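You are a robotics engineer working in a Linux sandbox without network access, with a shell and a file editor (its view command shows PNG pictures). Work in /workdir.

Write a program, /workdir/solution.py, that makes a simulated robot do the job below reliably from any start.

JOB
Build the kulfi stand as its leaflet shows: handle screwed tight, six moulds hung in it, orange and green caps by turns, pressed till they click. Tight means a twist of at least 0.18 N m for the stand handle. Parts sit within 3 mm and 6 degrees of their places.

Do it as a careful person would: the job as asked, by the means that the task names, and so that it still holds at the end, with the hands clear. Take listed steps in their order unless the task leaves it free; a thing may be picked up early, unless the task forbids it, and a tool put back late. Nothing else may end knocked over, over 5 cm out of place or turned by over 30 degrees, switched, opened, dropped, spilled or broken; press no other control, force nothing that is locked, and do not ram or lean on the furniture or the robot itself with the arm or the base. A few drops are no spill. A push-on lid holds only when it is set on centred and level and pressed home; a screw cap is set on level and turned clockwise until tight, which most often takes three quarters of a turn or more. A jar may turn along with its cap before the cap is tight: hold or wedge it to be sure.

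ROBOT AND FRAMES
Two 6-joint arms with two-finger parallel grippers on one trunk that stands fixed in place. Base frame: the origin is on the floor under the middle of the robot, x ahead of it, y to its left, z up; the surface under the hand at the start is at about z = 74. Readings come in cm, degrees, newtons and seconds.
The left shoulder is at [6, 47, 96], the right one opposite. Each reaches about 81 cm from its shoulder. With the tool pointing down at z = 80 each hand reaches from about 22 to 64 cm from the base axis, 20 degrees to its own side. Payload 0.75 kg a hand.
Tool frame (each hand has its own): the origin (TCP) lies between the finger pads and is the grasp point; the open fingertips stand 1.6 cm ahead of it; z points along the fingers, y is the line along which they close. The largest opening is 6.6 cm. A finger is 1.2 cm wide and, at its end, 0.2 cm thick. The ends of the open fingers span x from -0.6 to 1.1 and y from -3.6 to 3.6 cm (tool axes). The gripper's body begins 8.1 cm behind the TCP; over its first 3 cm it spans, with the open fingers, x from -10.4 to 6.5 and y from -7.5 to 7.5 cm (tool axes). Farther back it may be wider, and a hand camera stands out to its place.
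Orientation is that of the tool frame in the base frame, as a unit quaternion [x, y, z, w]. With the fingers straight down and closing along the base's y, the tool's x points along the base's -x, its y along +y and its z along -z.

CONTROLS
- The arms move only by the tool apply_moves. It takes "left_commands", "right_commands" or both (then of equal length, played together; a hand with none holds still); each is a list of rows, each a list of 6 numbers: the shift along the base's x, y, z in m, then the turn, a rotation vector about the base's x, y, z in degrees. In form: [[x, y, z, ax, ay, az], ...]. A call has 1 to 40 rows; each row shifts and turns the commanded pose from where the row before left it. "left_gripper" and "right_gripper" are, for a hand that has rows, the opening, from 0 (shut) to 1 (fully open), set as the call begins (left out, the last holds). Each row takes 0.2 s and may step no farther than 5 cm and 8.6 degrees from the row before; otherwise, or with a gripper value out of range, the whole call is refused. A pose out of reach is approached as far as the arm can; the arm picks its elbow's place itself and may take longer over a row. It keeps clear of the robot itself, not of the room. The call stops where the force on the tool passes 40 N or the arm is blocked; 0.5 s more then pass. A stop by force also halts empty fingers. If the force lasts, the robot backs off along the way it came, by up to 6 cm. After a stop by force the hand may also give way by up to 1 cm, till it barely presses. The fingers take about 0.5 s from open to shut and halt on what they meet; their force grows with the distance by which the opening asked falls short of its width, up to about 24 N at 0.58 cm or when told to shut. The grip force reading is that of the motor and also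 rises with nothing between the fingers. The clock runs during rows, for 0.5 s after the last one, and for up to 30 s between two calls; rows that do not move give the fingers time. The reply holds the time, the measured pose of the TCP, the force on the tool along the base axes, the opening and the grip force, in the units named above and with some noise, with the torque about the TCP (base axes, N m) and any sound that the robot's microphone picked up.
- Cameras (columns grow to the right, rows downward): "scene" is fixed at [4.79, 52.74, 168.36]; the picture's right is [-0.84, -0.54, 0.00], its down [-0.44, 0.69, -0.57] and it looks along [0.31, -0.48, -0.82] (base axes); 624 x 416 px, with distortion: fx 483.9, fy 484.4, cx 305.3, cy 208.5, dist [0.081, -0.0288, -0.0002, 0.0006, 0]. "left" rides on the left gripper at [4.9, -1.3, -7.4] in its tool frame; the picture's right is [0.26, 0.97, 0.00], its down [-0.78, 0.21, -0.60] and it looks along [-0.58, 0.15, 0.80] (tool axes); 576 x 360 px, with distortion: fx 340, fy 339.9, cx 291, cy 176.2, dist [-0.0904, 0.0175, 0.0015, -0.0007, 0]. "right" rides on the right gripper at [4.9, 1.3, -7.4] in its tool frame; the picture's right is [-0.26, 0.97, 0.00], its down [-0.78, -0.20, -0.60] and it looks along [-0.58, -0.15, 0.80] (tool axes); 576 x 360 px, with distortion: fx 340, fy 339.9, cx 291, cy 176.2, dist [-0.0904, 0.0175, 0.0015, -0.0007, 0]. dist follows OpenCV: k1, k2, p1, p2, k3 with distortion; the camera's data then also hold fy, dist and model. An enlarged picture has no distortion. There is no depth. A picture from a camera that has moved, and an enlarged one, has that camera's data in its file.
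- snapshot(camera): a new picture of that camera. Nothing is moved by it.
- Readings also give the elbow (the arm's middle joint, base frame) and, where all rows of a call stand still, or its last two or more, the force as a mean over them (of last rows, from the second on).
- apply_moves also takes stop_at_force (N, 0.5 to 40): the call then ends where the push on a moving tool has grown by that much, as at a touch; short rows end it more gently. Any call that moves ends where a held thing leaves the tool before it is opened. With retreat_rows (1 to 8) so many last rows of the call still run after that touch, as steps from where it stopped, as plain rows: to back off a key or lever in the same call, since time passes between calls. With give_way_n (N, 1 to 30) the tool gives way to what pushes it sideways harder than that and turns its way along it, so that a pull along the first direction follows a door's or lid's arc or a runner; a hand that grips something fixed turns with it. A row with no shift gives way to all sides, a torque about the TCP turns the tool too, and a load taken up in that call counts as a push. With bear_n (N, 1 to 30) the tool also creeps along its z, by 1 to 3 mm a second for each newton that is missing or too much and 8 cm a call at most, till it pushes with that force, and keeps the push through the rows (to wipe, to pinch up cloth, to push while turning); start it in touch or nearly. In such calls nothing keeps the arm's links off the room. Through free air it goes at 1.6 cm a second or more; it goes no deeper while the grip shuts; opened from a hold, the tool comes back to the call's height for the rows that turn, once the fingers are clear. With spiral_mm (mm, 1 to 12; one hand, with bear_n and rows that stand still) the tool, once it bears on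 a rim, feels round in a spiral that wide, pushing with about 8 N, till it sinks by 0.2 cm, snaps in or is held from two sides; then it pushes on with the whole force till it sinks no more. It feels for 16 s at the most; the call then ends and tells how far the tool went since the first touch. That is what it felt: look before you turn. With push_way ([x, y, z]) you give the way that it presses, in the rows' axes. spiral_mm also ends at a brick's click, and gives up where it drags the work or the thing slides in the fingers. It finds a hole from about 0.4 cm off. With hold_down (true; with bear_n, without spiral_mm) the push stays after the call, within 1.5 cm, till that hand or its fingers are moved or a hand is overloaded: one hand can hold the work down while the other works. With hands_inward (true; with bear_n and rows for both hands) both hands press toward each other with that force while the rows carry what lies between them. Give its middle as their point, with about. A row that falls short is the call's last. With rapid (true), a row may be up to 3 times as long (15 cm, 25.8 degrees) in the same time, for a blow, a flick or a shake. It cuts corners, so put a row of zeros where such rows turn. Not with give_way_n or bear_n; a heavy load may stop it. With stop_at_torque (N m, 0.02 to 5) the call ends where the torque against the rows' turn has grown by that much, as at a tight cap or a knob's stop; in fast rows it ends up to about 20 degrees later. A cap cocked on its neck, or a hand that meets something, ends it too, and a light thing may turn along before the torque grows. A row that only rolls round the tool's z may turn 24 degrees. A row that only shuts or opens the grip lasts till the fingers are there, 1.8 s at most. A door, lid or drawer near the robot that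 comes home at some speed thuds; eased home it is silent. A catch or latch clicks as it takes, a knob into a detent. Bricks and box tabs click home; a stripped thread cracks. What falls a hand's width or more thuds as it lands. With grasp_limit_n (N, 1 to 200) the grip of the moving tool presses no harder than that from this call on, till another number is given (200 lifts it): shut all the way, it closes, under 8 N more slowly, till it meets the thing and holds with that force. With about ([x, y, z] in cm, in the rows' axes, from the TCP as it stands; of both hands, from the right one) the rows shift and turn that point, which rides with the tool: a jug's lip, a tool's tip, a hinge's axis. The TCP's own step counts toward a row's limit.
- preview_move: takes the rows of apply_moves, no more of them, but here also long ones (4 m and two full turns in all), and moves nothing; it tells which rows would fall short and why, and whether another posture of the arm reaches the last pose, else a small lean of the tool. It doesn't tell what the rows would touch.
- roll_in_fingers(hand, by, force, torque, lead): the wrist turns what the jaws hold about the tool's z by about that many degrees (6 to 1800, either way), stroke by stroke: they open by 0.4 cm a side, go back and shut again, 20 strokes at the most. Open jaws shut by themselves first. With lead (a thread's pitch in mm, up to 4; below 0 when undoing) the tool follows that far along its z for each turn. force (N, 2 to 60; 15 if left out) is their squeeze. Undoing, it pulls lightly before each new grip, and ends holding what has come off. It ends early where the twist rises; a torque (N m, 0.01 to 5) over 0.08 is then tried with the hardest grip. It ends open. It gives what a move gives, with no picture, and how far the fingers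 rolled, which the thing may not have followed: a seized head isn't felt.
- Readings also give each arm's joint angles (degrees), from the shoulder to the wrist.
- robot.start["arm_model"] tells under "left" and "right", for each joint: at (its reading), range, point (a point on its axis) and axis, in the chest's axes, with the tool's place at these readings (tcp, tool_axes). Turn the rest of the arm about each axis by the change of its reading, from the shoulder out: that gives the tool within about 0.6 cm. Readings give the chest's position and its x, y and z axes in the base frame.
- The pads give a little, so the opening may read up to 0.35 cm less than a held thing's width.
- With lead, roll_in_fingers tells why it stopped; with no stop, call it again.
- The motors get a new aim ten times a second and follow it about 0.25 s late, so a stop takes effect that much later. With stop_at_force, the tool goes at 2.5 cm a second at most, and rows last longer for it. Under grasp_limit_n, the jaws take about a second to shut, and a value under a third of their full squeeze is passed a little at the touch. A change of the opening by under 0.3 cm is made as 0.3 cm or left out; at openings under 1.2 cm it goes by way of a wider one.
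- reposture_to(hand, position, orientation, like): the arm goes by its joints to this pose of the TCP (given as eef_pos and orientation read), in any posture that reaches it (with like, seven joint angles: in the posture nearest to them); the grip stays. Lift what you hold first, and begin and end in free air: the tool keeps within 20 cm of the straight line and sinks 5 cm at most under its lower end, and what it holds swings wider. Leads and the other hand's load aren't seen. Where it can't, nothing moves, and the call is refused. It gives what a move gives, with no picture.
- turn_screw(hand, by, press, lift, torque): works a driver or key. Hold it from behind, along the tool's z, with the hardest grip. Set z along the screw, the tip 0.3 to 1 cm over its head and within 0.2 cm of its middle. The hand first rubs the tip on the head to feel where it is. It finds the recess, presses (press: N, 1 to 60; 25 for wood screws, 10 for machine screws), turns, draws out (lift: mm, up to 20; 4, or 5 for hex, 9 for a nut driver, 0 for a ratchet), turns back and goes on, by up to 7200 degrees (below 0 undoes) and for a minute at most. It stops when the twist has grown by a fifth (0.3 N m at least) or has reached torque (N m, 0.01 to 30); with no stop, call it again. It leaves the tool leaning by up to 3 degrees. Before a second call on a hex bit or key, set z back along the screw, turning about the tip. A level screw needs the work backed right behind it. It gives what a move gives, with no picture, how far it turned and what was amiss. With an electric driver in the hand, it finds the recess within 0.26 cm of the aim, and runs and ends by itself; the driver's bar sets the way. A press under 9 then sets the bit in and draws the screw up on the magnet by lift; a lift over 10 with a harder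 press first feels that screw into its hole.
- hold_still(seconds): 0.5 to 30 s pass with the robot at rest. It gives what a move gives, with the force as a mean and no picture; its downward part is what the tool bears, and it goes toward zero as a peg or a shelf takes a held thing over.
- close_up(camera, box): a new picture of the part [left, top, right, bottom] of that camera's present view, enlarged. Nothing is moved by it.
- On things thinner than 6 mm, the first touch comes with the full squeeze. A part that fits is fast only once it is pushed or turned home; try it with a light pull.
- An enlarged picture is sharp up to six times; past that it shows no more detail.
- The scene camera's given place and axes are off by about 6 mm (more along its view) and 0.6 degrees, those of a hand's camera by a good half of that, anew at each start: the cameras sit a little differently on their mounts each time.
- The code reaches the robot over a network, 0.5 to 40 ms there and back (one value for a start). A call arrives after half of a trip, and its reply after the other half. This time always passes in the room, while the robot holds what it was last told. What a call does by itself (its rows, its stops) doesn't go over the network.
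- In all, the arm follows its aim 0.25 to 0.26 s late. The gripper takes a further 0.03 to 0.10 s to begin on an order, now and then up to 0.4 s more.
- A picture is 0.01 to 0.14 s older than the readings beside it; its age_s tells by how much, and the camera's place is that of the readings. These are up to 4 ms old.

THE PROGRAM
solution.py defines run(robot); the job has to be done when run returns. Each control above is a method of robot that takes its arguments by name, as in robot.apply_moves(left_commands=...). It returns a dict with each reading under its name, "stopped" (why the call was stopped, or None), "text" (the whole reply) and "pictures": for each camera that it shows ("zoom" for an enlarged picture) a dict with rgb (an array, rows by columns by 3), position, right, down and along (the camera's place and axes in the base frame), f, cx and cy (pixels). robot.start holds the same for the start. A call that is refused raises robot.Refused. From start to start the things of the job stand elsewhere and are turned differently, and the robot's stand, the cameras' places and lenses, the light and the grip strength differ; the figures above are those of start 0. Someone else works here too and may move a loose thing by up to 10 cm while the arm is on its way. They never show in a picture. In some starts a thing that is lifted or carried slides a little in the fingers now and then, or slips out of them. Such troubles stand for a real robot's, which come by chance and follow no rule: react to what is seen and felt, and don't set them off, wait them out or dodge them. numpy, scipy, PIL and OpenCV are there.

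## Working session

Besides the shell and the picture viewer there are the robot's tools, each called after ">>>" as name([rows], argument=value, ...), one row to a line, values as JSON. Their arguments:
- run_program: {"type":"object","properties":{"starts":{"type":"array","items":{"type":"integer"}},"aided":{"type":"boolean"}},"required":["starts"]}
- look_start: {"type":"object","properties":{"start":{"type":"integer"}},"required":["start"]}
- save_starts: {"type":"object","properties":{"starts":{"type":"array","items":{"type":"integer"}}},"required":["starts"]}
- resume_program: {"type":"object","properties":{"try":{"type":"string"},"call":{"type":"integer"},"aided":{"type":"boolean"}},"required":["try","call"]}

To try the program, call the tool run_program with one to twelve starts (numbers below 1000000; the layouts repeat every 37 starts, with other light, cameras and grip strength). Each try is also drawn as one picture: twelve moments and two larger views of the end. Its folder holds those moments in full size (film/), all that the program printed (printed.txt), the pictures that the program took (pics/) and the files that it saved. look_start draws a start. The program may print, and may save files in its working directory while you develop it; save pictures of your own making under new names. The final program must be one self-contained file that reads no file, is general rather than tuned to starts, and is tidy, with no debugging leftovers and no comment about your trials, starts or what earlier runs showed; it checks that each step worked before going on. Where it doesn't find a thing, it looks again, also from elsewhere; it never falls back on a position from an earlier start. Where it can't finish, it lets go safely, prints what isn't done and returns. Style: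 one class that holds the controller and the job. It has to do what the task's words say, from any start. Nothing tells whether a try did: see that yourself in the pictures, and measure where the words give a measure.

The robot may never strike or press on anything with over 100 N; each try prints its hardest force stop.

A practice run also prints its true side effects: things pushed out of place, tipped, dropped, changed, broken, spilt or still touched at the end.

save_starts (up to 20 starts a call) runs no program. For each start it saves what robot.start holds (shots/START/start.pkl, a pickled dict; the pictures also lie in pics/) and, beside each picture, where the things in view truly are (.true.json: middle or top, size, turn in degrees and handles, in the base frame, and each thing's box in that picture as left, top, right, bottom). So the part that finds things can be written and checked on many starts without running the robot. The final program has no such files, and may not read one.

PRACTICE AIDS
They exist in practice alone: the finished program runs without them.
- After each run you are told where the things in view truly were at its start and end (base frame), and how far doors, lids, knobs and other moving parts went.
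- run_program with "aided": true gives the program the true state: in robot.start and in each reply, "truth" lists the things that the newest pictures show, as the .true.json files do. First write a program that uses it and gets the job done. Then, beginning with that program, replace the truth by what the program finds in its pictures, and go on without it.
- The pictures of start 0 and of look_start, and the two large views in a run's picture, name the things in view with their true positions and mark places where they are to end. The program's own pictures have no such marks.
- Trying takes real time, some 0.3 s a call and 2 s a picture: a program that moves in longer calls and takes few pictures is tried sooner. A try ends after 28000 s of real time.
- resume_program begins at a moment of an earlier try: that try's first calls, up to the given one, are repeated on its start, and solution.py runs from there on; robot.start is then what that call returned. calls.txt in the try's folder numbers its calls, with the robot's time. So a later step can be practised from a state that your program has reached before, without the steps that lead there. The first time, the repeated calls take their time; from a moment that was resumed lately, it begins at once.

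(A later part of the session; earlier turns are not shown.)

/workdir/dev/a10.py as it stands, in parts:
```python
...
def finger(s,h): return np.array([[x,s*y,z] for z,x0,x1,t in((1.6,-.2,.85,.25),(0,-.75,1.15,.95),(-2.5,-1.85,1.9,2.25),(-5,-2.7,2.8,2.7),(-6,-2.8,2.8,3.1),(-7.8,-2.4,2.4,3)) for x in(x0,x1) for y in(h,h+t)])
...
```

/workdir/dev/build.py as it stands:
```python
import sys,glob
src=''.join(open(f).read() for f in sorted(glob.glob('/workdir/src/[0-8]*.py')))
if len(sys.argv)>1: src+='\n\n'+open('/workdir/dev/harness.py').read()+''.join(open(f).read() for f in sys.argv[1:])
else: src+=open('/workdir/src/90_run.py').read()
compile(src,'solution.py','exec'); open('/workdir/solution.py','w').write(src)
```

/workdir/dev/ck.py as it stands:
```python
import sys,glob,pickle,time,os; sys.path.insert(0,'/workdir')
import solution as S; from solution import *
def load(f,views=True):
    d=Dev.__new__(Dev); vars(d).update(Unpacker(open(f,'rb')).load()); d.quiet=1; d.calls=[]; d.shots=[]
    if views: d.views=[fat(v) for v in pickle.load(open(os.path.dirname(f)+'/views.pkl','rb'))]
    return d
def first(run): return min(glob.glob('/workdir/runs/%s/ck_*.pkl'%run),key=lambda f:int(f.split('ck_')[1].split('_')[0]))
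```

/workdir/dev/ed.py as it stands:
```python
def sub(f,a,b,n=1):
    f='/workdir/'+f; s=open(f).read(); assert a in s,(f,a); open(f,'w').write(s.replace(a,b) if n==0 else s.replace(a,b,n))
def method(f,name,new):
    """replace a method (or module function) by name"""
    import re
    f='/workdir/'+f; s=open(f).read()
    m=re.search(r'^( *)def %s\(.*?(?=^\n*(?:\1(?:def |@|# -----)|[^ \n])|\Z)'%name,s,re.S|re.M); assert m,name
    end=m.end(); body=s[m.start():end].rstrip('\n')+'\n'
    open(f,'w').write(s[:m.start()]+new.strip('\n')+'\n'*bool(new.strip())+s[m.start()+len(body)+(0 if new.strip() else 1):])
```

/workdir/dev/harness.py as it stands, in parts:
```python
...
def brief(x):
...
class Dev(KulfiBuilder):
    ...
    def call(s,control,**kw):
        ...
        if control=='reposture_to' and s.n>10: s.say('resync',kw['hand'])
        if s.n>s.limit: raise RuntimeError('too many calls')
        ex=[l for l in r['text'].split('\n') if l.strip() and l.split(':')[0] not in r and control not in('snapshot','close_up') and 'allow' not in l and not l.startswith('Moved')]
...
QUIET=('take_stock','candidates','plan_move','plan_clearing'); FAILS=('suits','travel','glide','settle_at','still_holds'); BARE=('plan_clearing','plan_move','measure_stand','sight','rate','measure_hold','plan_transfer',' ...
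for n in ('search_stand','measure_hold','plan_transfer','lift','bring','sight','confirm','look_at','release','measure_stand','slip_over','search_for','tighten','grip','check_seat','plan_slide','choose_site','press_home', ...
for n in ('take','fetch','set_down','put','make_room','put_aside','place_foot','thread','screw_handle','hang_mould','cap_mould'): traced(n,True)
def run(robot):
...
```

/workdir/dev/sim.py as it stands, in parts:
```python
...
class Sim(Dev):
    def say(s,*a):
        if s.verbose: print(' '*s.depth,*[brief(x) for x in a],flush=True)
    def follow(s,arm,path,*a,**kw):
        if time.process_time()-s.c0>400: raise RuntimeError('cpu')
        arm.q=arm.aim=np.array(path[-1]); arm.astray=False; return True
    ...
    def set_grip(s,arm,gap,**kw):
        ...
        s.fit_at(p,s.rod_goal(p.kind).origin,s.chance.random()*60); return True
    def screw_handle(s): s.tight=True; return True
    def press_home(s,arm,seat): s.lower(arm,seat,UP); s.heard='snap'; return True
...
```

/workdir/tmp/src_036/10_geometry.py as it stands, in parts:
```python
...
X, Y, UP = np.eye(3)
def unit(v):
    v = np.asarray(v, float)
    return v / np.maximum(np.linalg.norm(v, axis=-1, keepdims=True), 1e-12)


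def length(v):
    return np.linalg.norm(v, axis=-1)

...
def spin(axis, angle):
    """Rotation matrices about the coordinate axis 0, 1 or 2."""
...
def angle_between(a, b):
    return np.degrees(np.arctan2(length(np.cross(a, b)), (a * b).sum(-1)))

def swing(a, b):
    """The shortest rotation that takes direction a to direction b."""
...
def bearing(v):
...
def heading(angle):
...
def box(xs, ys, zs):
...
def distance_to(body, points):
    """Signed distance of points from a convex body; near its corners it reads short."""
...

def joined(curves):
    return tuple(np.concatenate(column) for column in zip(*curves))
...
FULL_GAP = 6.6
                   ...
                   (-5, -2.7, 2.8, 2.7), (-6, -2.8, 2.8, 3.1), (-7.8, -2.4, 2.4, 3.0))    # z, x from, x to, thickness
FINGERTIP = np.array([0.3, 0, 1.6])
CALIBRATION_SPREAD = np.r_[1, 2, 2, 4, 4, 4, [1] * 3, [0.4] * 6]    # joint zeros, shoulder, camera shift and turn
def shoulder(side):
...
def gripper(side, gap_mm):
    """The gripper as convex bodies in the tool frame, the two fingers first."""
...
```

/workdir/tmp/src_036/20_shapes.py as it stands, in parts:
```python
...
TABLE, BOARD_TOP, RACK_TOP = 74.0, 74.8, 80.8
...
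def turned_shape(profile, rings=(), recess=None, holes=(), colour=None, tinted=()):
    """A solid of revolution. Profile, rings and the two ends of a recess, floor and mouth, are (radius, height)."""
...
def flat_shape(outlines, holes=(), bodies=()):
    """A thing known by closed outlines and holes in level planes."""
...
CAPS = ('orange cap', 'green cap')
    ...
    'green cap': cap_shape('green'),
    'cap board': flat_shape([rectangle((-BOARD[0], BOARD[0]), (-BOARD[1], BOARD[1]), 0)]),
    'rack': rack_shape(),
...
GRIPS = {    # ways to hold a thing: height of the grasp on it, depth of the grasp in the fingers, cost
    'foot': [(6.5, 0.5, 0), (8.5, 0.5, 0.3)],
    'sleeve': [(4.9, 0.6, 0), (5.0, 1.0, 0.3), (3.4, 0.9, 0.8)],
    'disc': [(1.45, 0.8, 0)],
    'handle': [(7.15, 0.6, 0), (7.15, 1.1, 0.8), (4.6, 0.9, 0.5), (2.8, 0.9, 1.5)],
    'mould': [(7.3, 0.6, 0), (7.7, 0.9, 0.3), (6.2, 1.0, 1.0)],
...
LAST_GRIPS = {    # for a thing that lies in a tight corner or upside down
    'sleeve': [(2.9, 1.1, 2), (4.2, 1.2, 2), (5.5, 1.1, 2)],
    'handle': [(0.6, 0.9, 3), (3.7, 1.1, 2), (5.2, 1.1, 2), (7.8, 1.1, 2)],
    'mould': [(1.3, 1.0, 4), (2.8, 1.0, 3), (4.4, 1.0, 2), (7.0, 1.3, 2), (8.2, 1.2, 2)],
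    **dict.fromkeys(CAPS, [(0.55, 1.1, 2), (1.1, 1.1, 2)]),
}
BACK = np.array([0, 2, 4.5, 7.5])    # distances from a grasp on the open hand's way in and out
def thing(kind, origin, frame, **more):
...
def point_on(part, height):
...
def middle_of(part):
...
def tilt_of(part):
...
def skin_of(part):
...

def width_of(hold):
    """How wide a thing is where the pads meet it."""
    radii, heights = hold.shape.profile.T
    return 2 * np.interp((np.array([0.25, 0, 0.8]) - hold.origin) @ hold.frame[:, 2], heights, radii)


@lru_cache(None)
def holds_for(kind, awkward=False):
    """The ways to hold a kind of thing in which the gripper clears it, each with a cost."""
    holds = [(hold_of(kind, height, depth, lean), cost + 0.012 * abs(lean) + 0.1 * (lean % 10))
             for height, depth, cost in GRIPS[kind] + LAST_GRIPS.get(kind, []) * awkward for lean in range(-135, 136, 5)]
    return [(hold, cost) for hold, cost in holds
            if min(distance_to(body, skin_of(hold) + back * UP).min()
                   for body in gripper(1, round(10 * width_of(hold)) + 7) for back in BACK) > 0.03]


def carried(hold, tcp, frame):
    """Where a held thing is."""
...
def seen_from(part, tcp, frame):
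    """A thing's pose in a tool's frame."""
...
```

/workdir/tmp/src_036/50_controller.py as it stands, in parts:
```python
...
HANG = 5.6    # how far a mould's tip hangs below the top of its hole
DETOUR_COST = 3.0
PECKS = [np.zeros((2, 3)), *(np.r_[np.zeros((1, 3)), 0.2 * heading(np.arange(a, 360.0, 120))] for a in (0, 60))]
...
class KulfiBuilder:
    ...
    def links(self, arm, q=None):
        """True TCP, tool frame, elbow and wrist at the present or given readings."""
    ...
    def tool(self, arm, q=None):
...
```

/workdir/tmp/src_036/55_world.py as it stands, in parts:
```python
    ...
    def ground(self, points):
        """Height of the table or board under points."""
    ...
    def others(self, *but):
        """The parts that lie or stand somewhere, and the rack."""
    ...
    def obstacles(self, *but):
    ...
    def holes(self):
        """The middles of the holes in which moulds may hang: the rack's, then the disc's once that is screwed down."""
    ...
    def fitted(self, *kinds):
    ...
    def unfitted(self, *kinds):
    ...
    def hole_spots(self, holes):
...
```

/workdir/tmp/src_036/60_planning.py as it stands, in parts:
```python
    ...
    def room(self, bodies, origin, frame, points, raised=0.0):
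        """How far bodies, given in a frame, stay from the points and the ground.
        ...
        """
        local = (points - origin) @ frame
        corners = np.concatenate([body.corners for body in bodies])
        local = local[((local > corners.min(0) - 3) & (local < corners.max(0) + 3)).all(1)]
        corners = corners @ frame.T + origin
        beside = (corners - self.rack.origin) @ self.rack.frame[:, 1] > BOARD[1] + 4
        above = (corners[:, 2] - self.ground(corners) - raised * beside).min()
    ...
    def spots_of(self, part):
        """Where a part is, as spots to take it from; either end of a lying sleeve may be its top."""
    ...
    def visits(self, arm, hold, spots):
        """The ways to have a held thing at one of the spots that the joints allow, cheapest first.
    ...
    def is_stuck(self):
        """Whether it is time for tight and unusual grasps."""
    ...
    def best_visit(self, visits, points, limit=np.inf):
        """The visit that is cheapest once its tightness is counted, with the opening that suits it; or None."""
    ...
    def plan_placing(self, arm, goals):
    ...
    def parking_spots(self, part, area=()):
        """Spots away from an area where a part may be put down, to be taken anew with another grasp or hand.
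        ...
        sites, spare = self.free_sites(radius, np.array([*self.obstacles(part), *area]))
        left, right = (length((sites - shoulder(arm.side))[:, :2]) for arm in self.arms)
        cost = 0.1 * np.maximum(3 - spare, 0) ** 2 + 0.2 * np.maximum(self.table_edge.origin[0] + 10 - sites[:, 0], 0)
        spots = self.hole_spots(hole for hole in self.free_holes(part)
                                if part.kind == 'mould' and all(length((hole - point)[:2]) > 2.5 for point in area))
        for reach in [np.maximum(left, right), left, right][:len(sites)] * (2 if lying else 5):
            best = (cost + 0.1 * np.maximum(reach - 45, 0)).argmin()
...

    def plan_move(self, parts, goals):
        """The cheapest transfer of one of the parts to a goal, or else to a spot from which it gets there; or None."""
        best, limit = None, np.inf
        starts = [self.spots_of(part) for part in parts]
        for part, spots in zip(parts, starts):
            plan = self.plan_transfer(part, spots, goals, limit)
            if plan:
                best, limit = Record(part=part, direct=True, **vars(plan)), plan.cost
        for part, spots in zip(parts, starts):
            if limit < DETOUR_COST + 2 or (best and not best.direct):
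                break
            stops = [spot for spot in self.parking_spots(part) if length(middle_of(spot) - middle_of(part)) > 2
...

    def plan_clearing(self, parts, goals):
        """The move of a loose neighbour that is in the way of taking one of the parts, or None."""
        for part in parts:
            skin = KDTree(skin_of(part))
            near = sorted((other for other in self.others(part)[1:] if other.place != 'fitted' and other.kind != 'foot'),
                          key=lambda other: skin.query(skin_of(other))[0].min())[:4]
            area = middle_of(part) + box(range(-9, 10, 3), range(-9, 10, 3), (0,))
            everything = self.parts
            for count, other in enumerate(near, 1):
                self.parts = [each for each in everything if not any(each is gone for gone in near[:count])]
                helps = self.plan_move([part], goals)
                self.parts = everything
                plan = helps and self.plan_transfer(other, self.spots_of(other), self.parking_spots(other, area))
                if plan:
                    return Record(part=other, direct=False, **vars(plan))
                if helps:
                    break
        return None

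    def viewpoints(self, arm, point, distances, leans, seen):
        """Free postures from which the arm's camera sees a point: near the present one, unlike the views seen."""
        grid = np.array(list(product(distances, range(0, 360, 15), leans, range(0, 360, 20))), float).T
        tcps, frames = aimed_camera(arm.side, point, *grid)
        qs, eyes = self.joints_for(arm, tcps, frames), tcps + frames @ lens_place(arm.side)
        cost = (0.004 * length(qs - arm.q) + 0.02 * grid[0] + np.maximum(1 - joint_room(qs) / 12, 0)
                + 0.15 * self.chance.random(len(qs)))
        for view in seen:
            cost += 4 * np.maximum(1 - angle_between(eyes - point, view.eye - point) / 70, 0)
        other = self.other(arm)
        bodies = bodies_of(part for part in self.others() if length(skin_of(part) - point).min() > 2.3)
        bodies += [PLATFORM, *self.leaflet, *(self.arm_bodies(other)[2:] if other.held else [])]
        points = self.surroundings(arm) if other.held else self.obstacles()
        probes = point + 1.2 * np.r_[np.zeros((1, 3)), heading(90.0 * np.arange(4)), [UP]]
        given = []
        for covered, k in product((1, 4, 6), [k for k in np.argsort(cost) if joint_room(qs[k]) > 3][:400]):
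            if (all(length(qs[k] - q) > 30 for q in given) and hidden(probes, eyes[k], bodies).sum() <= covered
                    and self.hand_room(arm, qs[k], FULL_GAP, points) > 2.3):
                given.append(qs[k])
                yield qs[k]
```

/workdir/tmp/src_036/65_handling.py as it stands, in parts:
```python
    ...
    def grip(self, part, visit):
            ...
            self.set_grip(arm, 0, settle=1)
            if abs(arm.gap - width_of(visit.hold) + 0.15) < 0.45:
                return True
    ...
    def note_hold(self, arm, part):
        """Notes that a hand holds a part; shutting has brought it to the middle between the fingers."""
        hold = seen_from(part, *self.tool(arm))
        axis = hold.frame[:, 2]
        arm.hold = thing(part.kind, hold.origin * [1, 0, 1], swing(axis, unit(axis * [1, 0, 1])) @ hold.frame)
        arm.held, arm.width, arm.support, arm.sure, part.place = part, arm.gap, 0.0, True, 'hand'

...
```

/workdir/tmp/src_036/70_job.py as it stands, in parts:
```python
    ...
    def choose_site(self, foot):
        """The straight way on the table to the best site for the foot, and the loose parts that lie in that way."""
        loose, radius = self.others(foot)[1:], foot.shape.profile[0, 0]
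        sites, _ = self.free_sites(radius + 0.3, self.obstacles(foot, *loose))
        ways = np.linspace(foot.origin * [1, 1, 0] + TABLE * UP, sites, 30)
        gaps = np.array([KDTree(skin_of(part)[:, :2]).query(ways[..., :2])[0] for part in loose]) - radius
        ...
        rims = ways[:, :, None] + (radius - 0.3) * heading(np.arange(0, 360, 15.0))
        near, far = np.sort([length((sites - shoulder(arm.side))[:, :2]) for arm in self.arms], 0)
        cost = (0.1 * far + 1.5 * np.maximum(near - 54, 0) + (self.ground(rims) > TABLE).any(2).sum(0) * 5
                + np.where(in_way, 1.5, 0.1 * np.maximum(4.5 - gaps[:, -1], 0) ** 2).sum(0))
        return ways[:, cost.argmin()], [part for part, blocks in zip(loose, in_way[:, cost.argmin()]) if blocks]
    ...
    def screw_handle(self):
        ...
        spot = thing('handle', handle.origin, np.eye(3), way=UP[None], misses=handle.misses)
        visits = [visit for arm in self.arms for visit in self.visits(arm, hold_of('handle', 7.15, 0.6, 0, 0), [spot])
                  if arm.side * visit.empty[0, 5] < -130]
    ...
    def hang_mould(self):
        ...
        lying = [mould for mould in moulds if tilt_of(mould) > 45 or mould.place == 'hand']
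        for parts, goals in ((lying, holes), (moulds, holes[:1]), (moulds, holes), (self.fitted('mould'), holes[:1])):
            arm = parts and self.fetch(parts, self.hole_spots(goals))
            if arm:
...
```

```bash
cd /workdir/dev; export OMP_NUM_THREADS=1 OPENBLAS_NUM_THREADS=1; uptime; timeout 500 python3 -m cProfile -s cumtime sim.py 0 1 | head -42 | cut -c1-130 | grep -v 'method\b\|exec\|module'
```

```text
 10:56:46 up  4:53,  0 users,  load average: 1.84, 1.66, 1.18
1 OK [28.  0.] [51, 52] 94s fR sL dR hL hR mL mL mL mL mL mL gR oR oR gR4 gR oR
         52079992 function calls (52057860 primitive calls) in 94.767 seconds

   Ordered by: cumulative time

   ncalls  tottime  percall  cumtime  percall filename:lineno(function)
        1    0.000    0.000   93.996   93.996 sim.py:40(play)
        1    0.000    0.000   93.996   93.996 solution.py:2146(assemble)
    44891    2.074    0.000   53.745    0.001 solution.py:1228(hand_room)
        9    0.000    0.000   50.412    5.601 solution.py:1799(deliver)
       15    0.000    0.000   50.202    3.347 solution.py:1780(fetch)
       51    0.001    0.000   48.987    0.961 solution.py:1482(travel)
       63    0.004    0.000   48.961    0.777 solution.py:1489(go_round)
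       63    0.230    0.004   48.904    0.776 solution.py:1247(route)
    30173    0.177    0.000   43.608    0.001 solution.py:1237(travel_room)
       16    0.001    0.000   42.260    2.641 solution.py:1419(plan_move)
       95    0.081    0.001   42.050    0.443 solution.py:1365(plan_transfer)
     2807    0.224    0.000   41.968    0.015 solution.py:1265(is_free)
   142007   19.514    0.000   39.363    0.000 solution.py:1215(room)
        6    0.000    0.000   39.218    6.536 solution.py:2099(cap_mould)
        3    0.000    0.000   37.717   12.572 solution.py:1964(thread)
        9    0.000    0.000   26.496    2.944 solution.py:1889(slip_over)
        9    0.000    0.000   26.477    2.942 solution.py:1865(sight)
        9    0.001    0.000   26.474    2.942 solution.py:1555(look_at)
       36    0.000    0.000   26.468    0.735 solution.py:1560(<genexpr>)
    43155    2.972    0.000   26.168    0.001 solution.py:1310(visits)
    58594    0.416    0.000   16.485    0.000 solution.py:918(joints_for)
     1911    0.613    0.000   16.456    0.009 solution.py:1333(best_visit)
    58594    2.480    0.000   16.069    0.000 solution.py:172(inverse)
       16    0.000    0.000   15.985    0.999 sim.py:15(bring)
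       16    0.000    0.000   15.985    0.999 solution.py:1726(bring)
        6    0.000    0.000   15.565    2.594 solution.py:2057(hang_mould)
   218949    1.315    0.000   14.717    0.000 solution.py:60(angle_between)
   264304    4.330    0.000   13.067    0.000 numeric.py:1556(cross)
   437159    0.167    0.000   11.322    0.000 _methods.py:66(_all)
   936584    2.648    0.000    9.754    0.000 numeric.py:1482(moveaxis)
```

```bash
cd /workdir && cat > tmp/e.py <<'E'
import sys; sys.path.insert(0,'dev')
from ed import *
G,S,P,H,J,C='src/10_geometry.py','src/20_shapes.py','src/60_planning.py','src/65_handling.py','src/70_job.py','src/50_controller.py'
sub(G,"    return np.degrees(np.arctan2(length(np.cross(a, b)), (a * b).sum(-1)))","    a, b = unit(a), unit(b)\n    return np.degrees(2 * np.arctan2(length(a - b), length(a + b)))")
sub(G,"""    v = np.asarray(v, float)
    return v / np.maximum(np.linalg.norm(v, axis=-1, keepdims=True), 1e-12)""","""    return v / np.maximum(length(v), 1e-12)[..., None]""")
sub(G,"    return np.linalg.norm(v, axis=-1)","    return np.sqrt(np.einsum('...i,...i', v, v))")
sub(P,"""        local = (points - origin) @ frame
        corners = np.concatenate([body.corners for body in bodies])
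        local = local[((local > corners.min(0) - 3) & (local < corners.max(0) + 3)).all(1)]
        corners = corners @ frame.T + origin
""","""        extent = np.concatenate([body.corners for body in bodies])
        corners = extent @ frame.T + origin
        local = (points[points[:, 2] > corners[:, 2].min() - 3] - origin) @ frame
        for axis, (low, high) in enumerate(zip(extent.min(0) - 3, extent.max(0) + 3)):
            local = local[(local[:, axis] > low) & (local[:, axis] < high)]
""")
method(S,'hold_of','''
def hold_of(kind, height, depth, lean, skew=0, across=0.25):
    """A thing's pose in the tool frame: gripped at a height on its axis, with the tool leaning from that axis.

    With a skew, the fingers meet it aslant and turn it straight as they shut.
    """
    frame = spin(1, 180 - lean).T @ spin(0, skew)
    return thing(kind, np.array([across, 0, depth]) - height * frame[:, 2], frame)


def straightened(hold):
    """A hold after shutting has brought the thing to the middle between the fingers."""
    axis = hold.frame[:, 2]
    height, frame = (PADS - hold.origin) @ axis, swing(axis, axis * [1, 0, 1]) @ hold.frame
    return thing(hold.kind, point_on(hold, height) * [1, 0, 1] - height * frame[:, 2], frame)
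''')
method(S,'width_of','''
def width_of(hold):
    """How far apart the pads are when they meet a thing."""
    radii, heights = hold.shape.profile.T
    axis = hold.frame[:, 2]
    return (2 * np.interp((PADS - hold.origin) @ axis, heights, radii) + 1.5 * abs(axis[1])) / length(axis * [1, 0, 1])
''')
sub(G,"FINGERTIP = np.array([0.3, 0, 1.6])","PADS, FINGERTIP = np.array([[0.25, 0, 0.8], [0.3, 0, 1.6]])")
sub(J,"hold_of('handle', 7.15, 0.6, 0, 0)","hold_of('handle', 7.15, 0.6, 0, across=0)")
sub(S,'''def holds_for(kind, awkward=False):
    """The ways to hold a kind of thing in which the gripper clears it, each with a cost."""
    holds = [(hold_of(kind, height, depth, lean), cost + 0.012 * abs(lean) + 0.1 * (lean % 10))
             for height, depth, cost in GRIPS[kind] + LAST_GRIPS.get(kind, []) * awkward for lean in range(-135, 136, 5)]
    return [(hold, cost) for hold, cost in holds
            if min(distance_to(body, skin_of(hold) + back * UP).min()
                   for body in gripper(1, round(10 * width_of(hold)) + 7) for back in BACK) > 0.03]
''','''def holds_for(kind, awkward=False, lying=False):
    """The ways to take hold of a kind of thing in which the gripper clears it, each with a cost."""
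    angles = [*product(range(-135, 136, 5), (0,)), *product(range(-140, 141, 10), (-35, -20, 20, 35) * lying)]
    holds = [(hold_of(kind, height, depth, lean, skew), cost + 0.012 * abs(lean) + 0.1 * (lean % 10) + 0.15 * abs(skew))
             for height, depth, cost in GRIPS[kind] + LAST_GRIPS.get(kind, []) * awkward for lean, skew in angles]
    return [(hold, cost) for hold, cost in holds if width_of(hold) < FULL_GAP - 0.4 and all(
        distance_to(body, skin_of(hold) + back * UP).min() > 0.03
        for body in gripper(1, round(10 * min(width_of(hold) + 0.7, FULL_GAP))) for back in BACK)]
''')
sub(H,'''        """Notes that a hand holds a part; shutting has brought it to the middle between the fingers."""
        hold = seen_from(part, *self.tool(arm))
        axis = hold.frame[:, 2]
        arm.hold = thing(part.kind, hold.origin * [1, 0, 1], swing(axis, unit(axis * [1, 0, 1])) @ hold.frame)
''','''        arm.hold = straightened(seen_from(part, *self.tool(arm)))
''')
sub(H,"if abs(arm.gap - width_of(visit.hold) + 0.15) < 0.45:","if width_of(straightened(visit.hold)) - 0.6 < arm.gap < width_of(visit.hold) + 0.3:")
method(P,'plan_transfer','''
    def plan_transfer(self, part, goals, stops=(), limit=MOST_COST):
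        """The first transfer in the cheapest chain that takes a part to a goal, by way of stops if need be; or None.

        The cost of a visit is worked out only when the chain that looks best so far has that visit in it.
        """
        holds = holds_for(part.kind, self.is_stuck(), tilt_of(part) > 45 and part.kind not in CAPS)
        grasps = [(arm, hold, cost / 2) for arm in self.arms for hold, cost in holds]
        places, points, known = [self.spots_of(part), goals, *([stop] for stop in stops)], self.obstacles(part), {}
        fixed = np.add.outer([0, 0] + [DETOUR_COST / 2] * len(stops), [cost for _, _, cost in grasps])
        costs = fixed + np.c_[[0.2, 0.2] + [0.8] * len(stops)]
        while True:
            cost, chain = cheapest_chain(costs)
            if cost >= limit:
                return None
            link = next((link for link in [chain[0], *chain[::-1]] if link not in known), None)
            if link is None:
                return Record(part=part, take=known[chain[0]], put=known[chain[1]], cost=cost, direct=len(chain) == 2)
            place, (arm, hold, _) = link[0], grasps[link[1]]
            known[link] = self.best_visit(self.visits(arm, straightened(hold) if place else hold, places[place]), points)
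            costs[link] = fixed[link] + known[link].cost if known[link] else np.inf
''')
method(P,'plan_move','''
    def plan_move(self, parts, goals):
        """The cheapest transfer of one of the parts to a goal, or else to a spot from which it gets there; or None."""
        best, limit = None, MOST_COST
        for detours, part in product((False, True), parts):
            if detours and (limit < DETOUR_COST + 2 or (best and not best.direct)):
                break
            best = self.plan_transfer(part, goals, self.parking_spots(part) if detours else (), limit) or best
            limit = best.cost if best else limit
        return best
''')
sub(P,'''                plan = helps and self.plan_transfer(other, self.spots_of(other), self.parking_spots(other, area))
                if plan:
                    return Record(part=other, direct=False, **vars(plan))
''','''                plan = helps and self.plan_transfer(other, self.parking_spots(other, area))
                if plan:
                    return plan
''')
sub(G,'''def joined(curves):''','''def cheapest_chain(costs):
    """The cheapest way from place 0 to place 1 with up to three grasps, given the cost of each grasp at each place.

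    Gives its cost and its (place, grasp) pairs.
    """
    outward, onward = costs[:2, None] + costs
    there, on = outward.min(1), onward.min(1)
    there[:2], on[:2] = (0, np.inf), (np.inf, 0)
    before, after = there[:, None] + costs, on[:, None] + costs
    grasp = (before.min(0) + after.min(0)).argmin()
    start, end = before[:, grasp].argmin(), after[:, grasp].argmin()
    first, last = outward[start].argmin(), onward[end].argmin()
    chain = [(0, first), (start, first)] * (start > 1) + [(start, grasp), (end, grasp)] + [(end, last), (1, last)] * (end > 1)
    return before[start, grasp] + after[end, grasp], chain


def joined(curves):''')
sub(G,"(start > 1) + [(start, grasp), (end, grasp)] + [(end, last), (1, last)] * (end > 1)","int(start > 1) + [(start, grasp), (end, grasp)]\n    chain += [(end, last), (1, last)] * int(end > 1)")
sub(C,"DETOUR_COST = 3.0","DETOUR_COST, MOST_COST = 3.0, 30.0")
E
python3 tmp/e.py && python3 dev/build.py dev/full.py && cd dev && export OMP_NUM_THREADS=1 OPENBLAS_NUM_THREADS=1 && (V=1 timeout 500 python3 sim.py 0 1 | grep 'False\|None\|OK\|FAIL' | cut -c1-150 & timeout 500 python3 sim.py 0 16 19 14; wait)
```

```text
Traceback (most recent call last):
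  File "/workdir/dev/sim.py", line 46, in <module>
    for n in map(int,sys.argv[2:]): play(world(n,int(sys.argv[1]),bool(os.environ.get('V'))),n)
                                    ~~~~^^^^^^^^^^^^^^^^^^^^^^^^^^^^^^^^^^^^^^^^^^^^^^^^^^^^^^^
  File "/workdir/dev/sim.py", line 41, in play
    try: ok=d.assemble()
            ~~~~~~~~~~^^
  File "/workdir/solution.py", line 2168, in assemble
    self.failures = 0 if steps and steps[0].do() else self.failures + 1
                                   ~~~~~~~~~~~^^
  File "/workdir/solution.py", line 2271, in method
    try: r=getattr(KulfiBuilder,name)(s,*a,**kw)
           ~~~~~~~~~~~~~~~~~~~~~~~~~~^^^^^^^^^^^
  File "/workdir/solution.py", line 1985, in thread
    visit = self.deliver([part], [self.rod_goal(kind)])
  File "/workdir/solution.py", line 1817, in deliver
    arm = self.fetch(parts, goals)
  File "/workdir/solution.py", line 2271, in method
    try: r=getattr(KulfiBuilder,name)(s,*a,**kw)
           ~~~~~~~~~~~~~~~~~~~~~~~~~~^^^^^^^^^^^
  File "/workdir/solution.py", line 1804, in fetch
    plan = self.plan_move(found, goals) or (self.plan_clearing(found, goals) if self.failures else None)
           ~~~~~~~~~~~~~~^^^^^^^^^^^^^^
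  File "/workdir/solution.py", line 2271, in method
    try: r=getattr(KulfiBuilder,name)(s,*a,**kw)
           ~~~~~~~~~~~~~~~~~~~~~~~~~~^^^^^^^^^^^
  File "/workdir/solution.py", line 1455, in plan_move
    best = self.plan_transfer(part, goals, self.parking_spots(part) if detours else (), limit) or best
           ~~~~~~~~~~~~~~~~~~^^^^^^^^^^^^^^^^^^^^^^^^^^^^^^^^^^^^^^^^^^^^^^^^^^^^^^^^^^^^^^^^^
  File "/workdir/solution.py", line 2271, in method
    try: r=getattr(KulfiBuilder,name)(s,*a,**kw)
           ~~~~~~~~~~~~~~~~~~~~~~~~~~^^^^^^^^^^^
  File "/workdir/solution.py", line 1400, in plan_transfer
    holds = holds_for(part.kind, self.is_stuck(), tilt_of(part) > 45 and part.kind not in CAPS)
  File "/workdir/solution.py", line 398, in holds_for
    angles = [*product(range(-135, 136, 5), (0,)), *product(range(-140, 141, 10), (-35, -20, 20, 35) * lying)]
                                                                                  ~~~~~~~~~~~~~~~~~~~^~~~~~~
TypeError: can't multiply sequence by non-int of type 'numpy.bool'
Traceback (most recent call last):
  File "/workdir/dev/sim.py", line 46, in <module>
    for n in map(int,sys.argv[2:]): play(world(n,int(sys.argv[1]),bool(os.environ.get('V'))),n)
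                                    ~~~~^^^^^^^^^^^^^^^^^^^^^^^^^^^^^^^^^^^^^^^^^^^^^^^^^^^^^^^
  File "/workdir/dev/sim.py", line 41, in play
    try: ok=d.assemble()
            ~~~~~~~~~~^^
  File "/workdir/solution.py", line 2168, in assemble
    self.failures = 0 if steps and steps[0].do() else self.failures + 1
                                   ~~~~~~~~~~~^^
  File "/workdir/solution.py", line 2271, in method
    try: r=getattr(KulfiBuilder,name)(s,*a,**kw)
           ~~~~~~~~~~~~~~~~~~~~~~~~~~^^^^^^^^^^^
  File "/workdir/solution.py", line 1985, in thread
    visit = self.deliver([part], [self.rod_goal(kind)])
  File "/workdir/solution.py", line 1817, in deliver
    arm = self.fetch(parts, goals)
  File "/workdir/solution.py", line 2271, in method
    try: r=getattr(KulfiBuilder,name)(s,*a,**kw)
           ~~~~~~~~~~~~~~~~~~~~~~~~~~^^^^^^^^^^^
  File "/workdir/solution.py", line 1804, in fetch
    plan = self.plan_move(found, goals) or (self.plan_clearing(found, goals) if self.failures else None)
           ~~~~~~~~~~~~~~^^^^^^^^^^^^^^
  File "/workdir/solution.py", line 2271, in method
    try: r=getattr(KulfiBuilder,name)(s,*a,**kw)
           ~~~~~~~~~~~~~~~~~~~~~~~~~~^^^^^^^^^^^
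  File "/workdir/solution.py", line 1455, in plan_move
    best = self.plan_transfer(part, goals, self.parking_spots(part) if detours else (), limit) or best
           ~~~~~~~~~~~~~~~~~~^^^^^^^^^^^^^^^^^^^^^^^^^^^^^^^^^^^^^^^^^^^^^^^^^^^^^^^^^^^^^^^^^
  File "/workdir/solution.py", line 2271, in method
    try: r=getattr(KulfiBuilder,name)(s,*a,**kw)
           ~~~~~~~~~~~~~~~~~~~~~~~~~~^^^^^^^^^^^
  File "/workdir/solution.py", line 1400, in plan_transfer
    holds = holds_for(part.kind, self.is_stuck(), tilt_of(part) > 45 and part.kind not in CAPS)
  File "/workdir/solution.py", line 398, in holds_for
    angles = [*product(range(-135, 136, 5), (0,)), *product(range(-140, 141, 10), (-35, -20, 20, 35) * lying)]
                                                                                  ~~~~~~~~~~~~~~~~~~~^~~~~~~
TypeError: can't multiply sequence by non-int of type 'numpy.bool'
```

```bash
cd /workdir && python3 - <<'E'
import sys; sys.path.insert(0,'dev')
from ed import *
sub('src/20_shapes.py',"(-35, -20, 20, 35) * lying)]","(-35, -20, 20, 35) if lying else ())]")
E
python3 dev/build.py dev/full.py && cat > s <<'E'
#!/bin/bash
# s SEED START...: offline dry runs, two at a time
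cd /workdir/dev; export OMP_NUM_THREADS=1 OPENBLAS_NUM_THREADS=1; seed=$1; shift
printf '%s\n' "$@" | xargs -P2 -I{} sh -c "python3 sim.py $seed {} 2>&1 | tail -${N:-3}"
E
chmod +x s; V=1 N=1000 ./s 0 1 | grep 'False\|None\|OK\|FAIL\|Error' | cut -c1-150; timeout 450 ./s 0 16 19 14
```

```text
1 OK [28.  0.] [51, 52] 42s fR sL dR hL hR mL mL mL mL mL mL gR oR oR gR gR oR
16 FAIL [38. -8.] [63, 50] 361s fR sL dR hL m4~R mL mL mL mL mR mL mR mR mR mR mR mR mR
```

```bash
cd /workdir; pkill -f sim.py; cd dev; export OMP_NUM_THREADS=1 OPENBLAS_NUM_THREADS=1; sed -i "s/if s.verbose: print(' '\*s.depth,/if s.verbose: print('%.0f'%(time.process_time()-s.c0)+' '*s.depth,/; s/s.c0>400/s.c0>250/" sim.py; (V=1 timeout 200 python3 sim.py 0 16 > ../tmp/16.txt & V=1 timeout 200 python3 sim.py 0 19 > ../tmp/19.txt; wait); for s in 16 19; do grep 'plan_move\|plan_clear\|False' ../tmp/$s.txt | cut -c1-140 | head -20; done
```

```text
1   plan_move = plan(0.79 visit(left lean-20 tilt21 az176 c0.26 o3.6) -> visit(left lean-20 tilt20 az120 c0.28 o3.6))
4   plan_move = plan(0.19 visit(right lean-0 tilt0 az-165 c0.10 o4.0) -> visit(right lean-0 tilt0 az-120 c0.10 o4.0))
6   plan_move = plan(1.53 visit(left lean40 tilt47 az175 c0.57 o4.5) -> visit(left lean40 tilt40 az-105 c0.48 o4.5))
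47   plan_move = plan(10.41 visit(right lean51 tilt26 az-139 c3.96 o7.8) -> visit(right lean40 tilt40 az150 c0.42 o5.8))
49   plan_move = None
50   plan_move = plan(1.22 visit(left lean-30 tilt30 az173 c0.35 o5.8) -> visit(left lean-30 tilt30 az150 c0.51 o5.8))
52   plan_move = None
53   plan_move = plan(0.49 visit(left lean-10 tilt11 az146 c0.17 o5.8) -> visit(left lean-10 tilt10 az135 c0.20 o5.8))
54   plan_move = None
57   plan_move = plan(4.09 visit(left lean50 tilt50 az7 c0.55 o5.8) -> visit(left lean50 tilt50 az-105 c2.63 o5.8))
59   plan_move = None
59   plan_move = plan(1.27 visit(left lean-30 tilt31 az165 c0.49 o5.8) -> visit(left lean-30 tilt30 az60 c0.42 o5.8))
60   plan_move = None
61   plan_move = None
62   plan_move = None
63   plan_move = plan(0.53 visit(right lean-0 tilt0 az-105 c0.11 o5.8) -> visit(right lean-0 tilt0 az-120 c0.12 o5.8))
64 hang_mould = False
65   plan_move = None
68   plan_clearing = None
69   plan_move = None
0    plan_move = plan(0.30 visit(right lean-0 tilt13 az-101 c0.22 o6.4) -> visit(right lean-0 tilt0 az165 c0.08 o6.4))
2   plan_move = plan(1.80 visit(right lean40 tilt50 az-155 c0.58 o3.6) -> visit(right lean40 tilt40 az120 c0.44 o3.6))
4   plan_move = plan(1.01 visit(right lean-20 tilt20 az-166 c0.51 o4.0) -> visit(right lean-20 tilt20 az-135 c0.25 o4.0))
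9   plan_move = plan(5.71 visit(right lean65 tilt32 az-81 c2.99 o4.5) -> visit(right lean65 tilt65 az105 c0.64 o4.5))
12   plan_move = plan(2.12 visit(left lean60 tilt33 az80 c0.75 o5.8) -> visit(left lean60 tilt60 az-75 c0.65 o5.8))
105   plan_move = None
109   plan_move = plan(5.85 visit(left lean-50 tilt51 az146 c0.99 o5.8) -> visit(left lean-50 tilt50 az150 c0.72 o5.8))
110   plan_move = plan(0.49 visit(right lean-0 tilt0 az-177 c0.10 o5.8) -> visit(right lean-0 tilt0 az-120 c0.09 o5.8))
193   plan_move = None
196   plan_move = plan(3.21 visit(left lean-60 tilt60 az92 c0.64 o5.8) -> visit(left lean-60 tilt60 az135 c1.86 o5.8))
```

```bash
cd /workdir && cat > dev/t29.py <<'E'
from ck import *
for f in ('036_start19/ck_693_hang','036_start16/ck_1035_hang'):
    d=load('/workdir/runs/%s.pkl'%f,False)
    m=d.unfitted('mould')[0]; print(f,brief(m),'axis az',bearing(m.frame[:,2]))
    spots=d.spots_of(m); pts=d.obstacles(m)
    for arm in d.arms:
        out=[]
        for hold,cost in holds_for('mould',True,True):
            for v in d.visits(arm,hold,spots):
                v.opening=min(width_of(hold)+.7,6.6); q=v.empty[0]; tcp,fr,el,wr=d.links(arm,q); B=gripper(arm.side,round(v.opening*10))
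                rooms=np.array([d.room(B[:2],tcp,fr,pts[:0]),d.room(B[:2],tcp,fr,pts),d.room(B[2:],tcp,fr,pts,4.5)])
                out.append((-min(rooms.min(),.3),v.cost+cost,round(float((PADS-hold.origin)@hold.frame[:,2]),1),'skew%.0f'%np.degrees(np.arcsin(hold.frame[1,2])),brief(v),'yz%.2f'%fr[2,1],rooms,q.round()))
        out.sort(key=lambda o:o[:2]); print(arm.name,len(out)); [print('   %.1f'%o[1],*o[2:]) for o in out[:4]]
E
cd dev && timeout 550 python3 t29.py
```

```text
036_start19/ck_693_hang mould[62.57  3.82 76.1 ] t85.9 axis az -88.5704519487375
left 278
   11.0 6.8 skew-20 visit(left lean-109 tilt43 az99 c4.69 o5.7) yz0.44 [0.73 0.73 1.24] [ 41.  68.  41. -15.  31. -21.]
   11.3 4.3 skew-35 visit(left lean-106 tilt46 az114 c2.73 o5.8) yz0.37 [0.4  0.4  0.35] [ 41.  64.  53. -32.  23.  10.]
   11.4 6.1 skew-35 visit(left lean-106 tilt46 az114 c3.83 o6.6) yz0.37 [0.35 0.35 1.39] [ 42.  67.  46. -30.  27.   8.]
   12.5 6.8 skew-35 visit(left lean-114 tilt43 az119 c3.80 o6.6) yz0.17 [1.42 1.42 0.64] [ 39.  68.  42.   2.  30. -18.]
right 8
   13.9 8.5 skew-35 visit(right lean-51 tilt51 az150 c6.19 o6.6) yz0.75 [-0.65 -0.65 -1.64] [37. 68. 45. 34. 21. 34.]
   8.8 8.5 skew0 visit(right lean45 tilt57 az-55 c5.78 o4.8) yz-0.71 [ 0.05  0.05 -2.  ] [  35.   68.   50.   67.   19. -134.]
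   11.5 8.5 skew-35 visit(right lean45 tilt57 az-120 c3.92 o6.6) yz-0.04 [ 1.86  1.86 -2.02] [ 35.  68.  49.  66.  20. -78.]
   14.2 8.4 skew35 visit(right lean66 tilt58 az-47 c6.21 o6.6) yz-0.75 [-0.67 -0.67 -2.08] [ 44.  67.  53. -75.  15. -34.]
036_start16/ck_1035_hang mould[64.78  4.09 75.79] t76.8 axis az -101.36316177363543
left 21
   13.7 1.3 skew20 visit(left lean-90 tilt46 az65 c5.59 o3.5) yz0.72 [-0.77 -0.77 -0.92] [ 36.  67.  47. -25.  23. -61.]
   13.6 1.3 skew-20 visit(left lean90 tilt46 az-115 c5.48 o3.5) yz-0.72 [-0.77 -0.77 -1.03] [ 36.  67.  48. -25.  23. 118.]
   13.1 2.8 skew-20 visit(left lean-90 tilt61 az90 c6.00 o4.1) yz0.71 [-0.79 -0.79 -1.03] [ 40.  68.  54. -93.  20.  48.]
   14.5 2.8 skew-35 visit(left lean-90 tilt61 az101 c5.19 o5.1) yz0.56 [-0.82 -0.82 -1.06] [ 40.  68.  54. -93.  20.  63.]
right 0
```

```bash
cd /workdir && python3 - <<'E'
import json,glob,numpy as np,pickle
print([j['range'] for j in pickle.load(open('shots/0/start.pkl','rb'))['arm_model']['left']['joints']] if 'joints' in pickle.load(open('shots/0/start.pkl','rb'))['arm_model']['left'] else str(pickle.load(open('shots/0/start.pkl','rb'))['arm_model']['left'])[:600])
for n in range(37):
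    T={}
    for f in glob.glob('shots/%d/pics/*.true.json'%n):
        for t in json.load(open(f))['things']:
            if 'centre' in t: T[t['name'],tuple(t['centre'])]=t
    out=[]
    for t in T.values():
        c=np.array(t['centre']); d=min(np.hypot(c[0]-6,c[1]-47),np.hypot(c[0]-6,c[1]+47))
        if any(k in t['name'] for k in('kulfi','sleeve','handle','disc',' cap')) and d>(65 if t['tilt']>45 else 69): out.append('%s(%.0f,%.0f) d%.1f t%d'%(t['name'].split()[-1],c[0],c[1],d,t['tilt']))
    r=[t['centre'] for t in T.values() if t['name']=='kulfi mould' and t['centre'][2]==79.5]
    if out: print(n,*out)
E
```

```text
{'at': [50.67, 10.38, 0.0, 84.88, -0.04, 85.62, 50.56], 'range': [[-175.0, 175.0], [-104.0, 70.0], [0.0, 0.0], [2.0, 178.0], [-175.0, 175.0], [-105.0, 126.0], [-175.0, 175.0]], 'point': [[6.0, 47.0, -4.81], [6.0, 47.0, 0.0], [6.0, 47.0, 0.0], [13.14, 38.29, 28.44], [25.76, 22.88, 26.6], [32.07, 15.18, 25.68], [31.98, 15.31, 15.21]], 'axis': [[0.0, 0.0, -1.0], [0.7735, 0.6338, 0.0], [0.0, 0.0, 0.0], [0.7735, 0.6338, 0.0], [-0.6311, 0.7702, 0.0917], [0.7735, 0.6337, 0.0008], [0.0092, -0.0124, 0.9999]], 'slides': [False, False, False, False, False, False, False], 'tcp': [31.9, 15.43, 5.71], 'tool
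3 mould(71,18) d71.5 t0
4 mould(71,34) d66.6 t77
10 foot(60,-4) d69.2 t0
12 mould(68,16) d69.3 t0
15 foot(64,6) d71.0 t0
16 mould(65,4) d72.7 t77
17 mould(63,4) d71.1 t77
19 mould(74,24) d71.7 t0 mould(62,4) d70.1 t86 mould(74,16) d74.6 t0
24 mould(68,12) d71.4 t0
32 mould(77,41) d71.0 t80
35 mould(54,1) d66.1 t92 mould(65,3) d73.8 t0
```

```bash
cd /workdir && cat > tmp/e.py <<'E'
import sys,re; sys.path.insert(0,'dev')
from ed import *
G,S,P,H,J,C='src/10_geometry.py','src/20_shapes.py','src/60_planning.py','src/65_handling.py','src/70_job.py','src/50_controller.py'
import shutil; shutil.copy('tmp/src_036/20_shapes.py',S); shutil.copy('tmp/src_036/65_handling.py',H); shutil.copy('tmp/src_036/70_job.py',J)
sub(G,"PADS, FINGERTIP = np.array([[0.25, 0, 0.8], [0.3, 0, 1.6]])","FINGERTIP = np.array([0.3, 0, 1.6])")
sub(P,"""        holds = holds_for(part.kind, self.is_stuck(), tilt_of(part) > 45 and part.kind not in CAPS)
        grasps = [(arm, hold, cost / 2) for arm in self.arms for hold, cost in holds]
""","""        grasps = [(arm, hold, cost / 2) for arm in self.arms for hold, cost in holds_for(part.kind, self.is_stuck())]
""")
sub(P,"""            place, (arm, hold, _) = link[0], grasps[link[1]]
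            known[link] = self.best_visit(self.visits(arm, straightened(hold) if place else hold, places[place]), points)
""","""            known[link] = self.best_visit(self.visits(*grasps[link[1]][:2], places[link[0]]), points)
""")
sub(P,"stops=(), limit=MOST_COST):","limit, stops=()):")
sub(P,"best, limit = None, MOST_COST\n","best, limit = None, MOST_COST[self.is_stuck()]\n")
sub(P,"self.plan_transfer(part, goals, self.parking_spots(part) if detours else (), limit)","self.plan_transfer(part, goals, limit, self.parking_spots(part) if detours else ())")
sub(C,"DETOUR_COST, MOST_COST = 3.0, 30.0","DETOUR_COST, MOST_COST = 3.0, {False: 14.0, True: 24.0}")
sub(S,"    'cap board': flat_shape(","    'fingertip': turned_shape([(0.02, 0), (0.02, 0.1)]),\n    'cap board': flat_shape(")
sub(S,"def carried(hold, tcp, frame):",'''def fingertip_holds():
    """The lowest point of the shut fingers as if it were a held thing, for the ways in which the tool may lean."""
    corners = np.concatenate([finger.corners for finger in gripper(1, 0)[:2]])
    frames = [(spin(1, 180 - lean) @ spin(2, roll)).T for lean in range(5, 60, 10) for roll in range(0, 360, 45)]
    return [thing('fingertip', corners[(corners @ frame[:, 2]).argmin()], frame) for frame in frames]


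def carried(hold, tcp, frame):''')
method(P,'plan_clearing','''
    def plan_clearing(self, parts, goals):
        """The move of a loose neighbour that is in the way of taking one of the parts, or None."""
        everything, square = self.parts, box(range(-9, 10, 3), range(-9, 10, 3), (0,))
        for part in parts:
            skin = KDTree(skin_of(part))
            near = sorted((other for other in self.others(part)[1:] if other.place != 'fitted' and other.kind != 'foot'
                           and length(middle_of(other) - middle_of(part)) < 22),
                          key=lambda other: skin.query(skin_of(other))[0].min())[:4]
            for count, other in enumerate(near, 1):
                self.parts = [each for each in everything if not any(each is gone for gone in near[:count])]
                helps = self.plan_move([part], goals)
                self.parts = everything
                if helps:
                    area = np.r_[middle_of(part) + square, middle_of(other) + square / 3]
                    return self.plan_transfer(other, self.parking_spots(other, area), MOST_COST[True])
        return None

    def plan_nudge(self, part):
        """The best stroke of the fingertips that draws a lying part to where it has more room or is nearer, or None."""
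        skin, points, rolls = skin_of(part), self.obstacles(part), 45 < tilt_of(part) < 135
        if middle_of(part)[2] > BOARD_TOP + 2.6 or not (rolls or part.kind in CAPS):
            return None
        around = KDTree(points[:, :2])

        def drawback(shift):
            moved = skin + shift
            reach = min(length((middle_of(part) + shift - shoulder(arm.side))[:2]) for arm in self.arms)
            blocked = ((self.ground(moved) - moved[:, 2]).max() > 0.5
                       or moved[:, 0].min() < min(self.table_edge.origin[0] + 4, skin[:, 0].min()))
            return max(reach - 56, 0) - min(around.query(moved[:, :2])[0].min(), 7) + 9 * blocked

        spots = []
        for (height, _, _), azimuth in product(GRIPS[part.kind], range(0, 360, 90 if rolls else 30)):
            way, touch = heading(azimuth + bearing(part.frame[:, 2])), point_on(part, height)
            touch[2] = skin[length((skin - touch)[:, :2]) < (0.9 if rolls else 2), 2].max()
            gain = drawback(0 * way) - drawback(2 * way)
            if gain > 0.3:
                spots.append(thing('fingertip', touch + (-0.7 if rolls else 1.3) * way, np.eye(3), cost=8 - 3 * gain,
                                   way=np.outer([1.5, 3], way), misses=part.misses))
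        visits = [visit for arm in self.arms for hold in fingertip_holds() for visit in self.visits(arm, hold, spots)]
        return self.best_visit(sorted(visits, key=lambda visit: visit.cost), np.r_[points, skin - 0.8 * UP])
''')
method(H,'fetch','''
    def nudge(self, part):
        """Draws or rolls a part a little way under the tips of the shut fingers. False if that is of no use."""
        visit = self.plan_nudge(part)
        if not visit or not self.travel(visit.arm, visit.empty[-1]):
            return False
        arm = visit.arm
        self.set_grip(arm, 0)
        if self.settle_at(arm, visit.tcp - visit.frame[:, 2], visit.frame, tolerance=0.25):
            for shift in (0, visit.spot.way[-1]):
                self.glide(arm, visit.tcp + shift - 0.45 * UP, visit.frame, 0.3, settle=1, touching=True)
        self.withdraw(arm)
        part.place = 'doubtful'
        return True

    def fetch(self, parts, goals):
        """Gets one of the parts into a hand, held so that it can be put at one of the goals. Gives that arm, or None."""
        for _ in range(8):
            for arm in self.arms:
                if any(arm.held is part for part in parts) and arm.sure and self.plan_placing(arm, goals):
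                    return arm
            self.free_hands()
            found = [part for part in parts if self.locate(part)]
            plan = self.plan_move(found, goals) or (self.plan_clearing(found, goals) if self.failures else None)
            if plan is None:
                if not (self.failures and any(self.nudge(part) for part in found)):
                    return None
            elif not self.take(plan.part, plan.take):
                plan.part.misses += 1
            elif any(plan.put.spot is goal for goal in goals):
                return plan.take.arm
            else:
                self.set_down(plan.take.arm, [plan.put.spot])
        return None
''')
sub(J,"""        for parts, goals in ((lying, holes), (moulds, holes[:1]), (moulds, holes), (self.fitted('mould'), holes[:1])):
""","""        standing = [mould for mould in moulds if tilt_of(mould) <= 45]
        hung = self.fitted('mould') if self.failures % 2 else []
        for parts, goals in ((lying, holes), (standing, holes[:1]), (standing, holes[1:]), (hung, holes[:1])):
""")
sub(J,"arm = parts and self.fetch(parts, self.hole_spots(goals))","arm = parts and goals and self.fetch(parts, self.hole_spots(goals))")
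sub(J,"""        near, far = np.sort([length((sites - shoulder(arm.side))[:, :2]) for arm in self.arms], 0)
        cost = (0.1 * far + 1.5 * np.maximum(near - 54, 0) + (self.ground(rims) > TABLE).any(2).sum(0) * 5
""","""        left, right = (length((sites - shoulder(arm.side))[:, :2]) for arm in self.arms)
        handover = np.maximum(14 - length(sites[:, :2] - [self.table_edge.origin[0] + 3.5, 0]), 0) * (right > 56)
        cost = (0.1 * np.maximum(left, right) + 1.5 * np.maximum(np.minimum(left, right) - 54, 0) + 0.6 * handover
                + (self.ground(rims) > TABLE).any(2).sum(0) * 5
""")
sub(J,'''the best site for the foot, and the loose parts that lie in that way."""''','''the best site for the foot, and the loose parts that lie in that way.

        Where the right arm won't reach all moulds, there has to be room to hand caps over in front of the robot.
        """''')
E
python3 tmp/e.py && python3 - <<'E'
import sys; sys.path.insert(0,'/workdir/dev')
from ed import *
sub('dev/harness.py',"'make_room','put_aside'","'nudge','put_aside'")
sub('dev/harness.py',"'check_seat','plan_slide','choose_site'","'check_seat','plan_nudge','plan_slide','choose_site'")
sub('dev/harness.py',"        if s.n>s.limit: raise RuntimeError('too many calls')","        if s.n>s.limit or time.process_time()>1100: raise RuntimeError('too many calls or cpu')")
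sub('dev/sim.py',"    def screw_handle","""    def plan_nudge(s,p): s.nv=super().plan_nudge(p); return s.nv
    def nudge(s,p):
        ok=super().nudge(p)
        if ok:
            w=s.nv.spot.way[-1]; s.log.append('N'+s.nv.arm.name[0].upper())
            if tilt_of(p)<45 or abs(unit(w)@p.frame[:,2])>.5: p.origin=p.origin+w
            elif p.kind!='mould': p.origin=p.origin+w/2
            else: a=point_on(p,-4); R=spin(2,7.5*np.sign(np.cross(p.frame[:,2],w)[2])); p.origin,p.frame=a+R@(p.origin-a),R@p.frame
        return ok
    def screw_handle""")
E
python3 dev/build.py dev/full.py; timeout 570 ./s 0 16 19 14 15 17
```

```text
16 FAIL [38. -8.] [63, 50] 74s fR sL dR hL mL mR mL mR mL mL mL mR mL mL mL
19 OK [ 49. -14.] [74, 53] 94s oR fR sR dR hR mL mL mR mL m5L mR mL NL NL NL NL NL NL NL NL mR m5R oR gR gR oR oR gR
14 OK [44.  8.] [53, 66] 136s fL sL dR hL mL mL mL m4L mL mL mL oL gR gL gR oR oR gR
15 OK [43. 14.] [50, 71] 152s fL sL dR h3L mL mL mL mL mL mL oL gR3 gR gL oR oR oL gR
17 OK [38. -5.] [60, 53] 161s fR sL dR hL mL mR mL mL mL NL NL NL NL NL NL NL NL mL m6L mL gR oR oR gR gR oR
```

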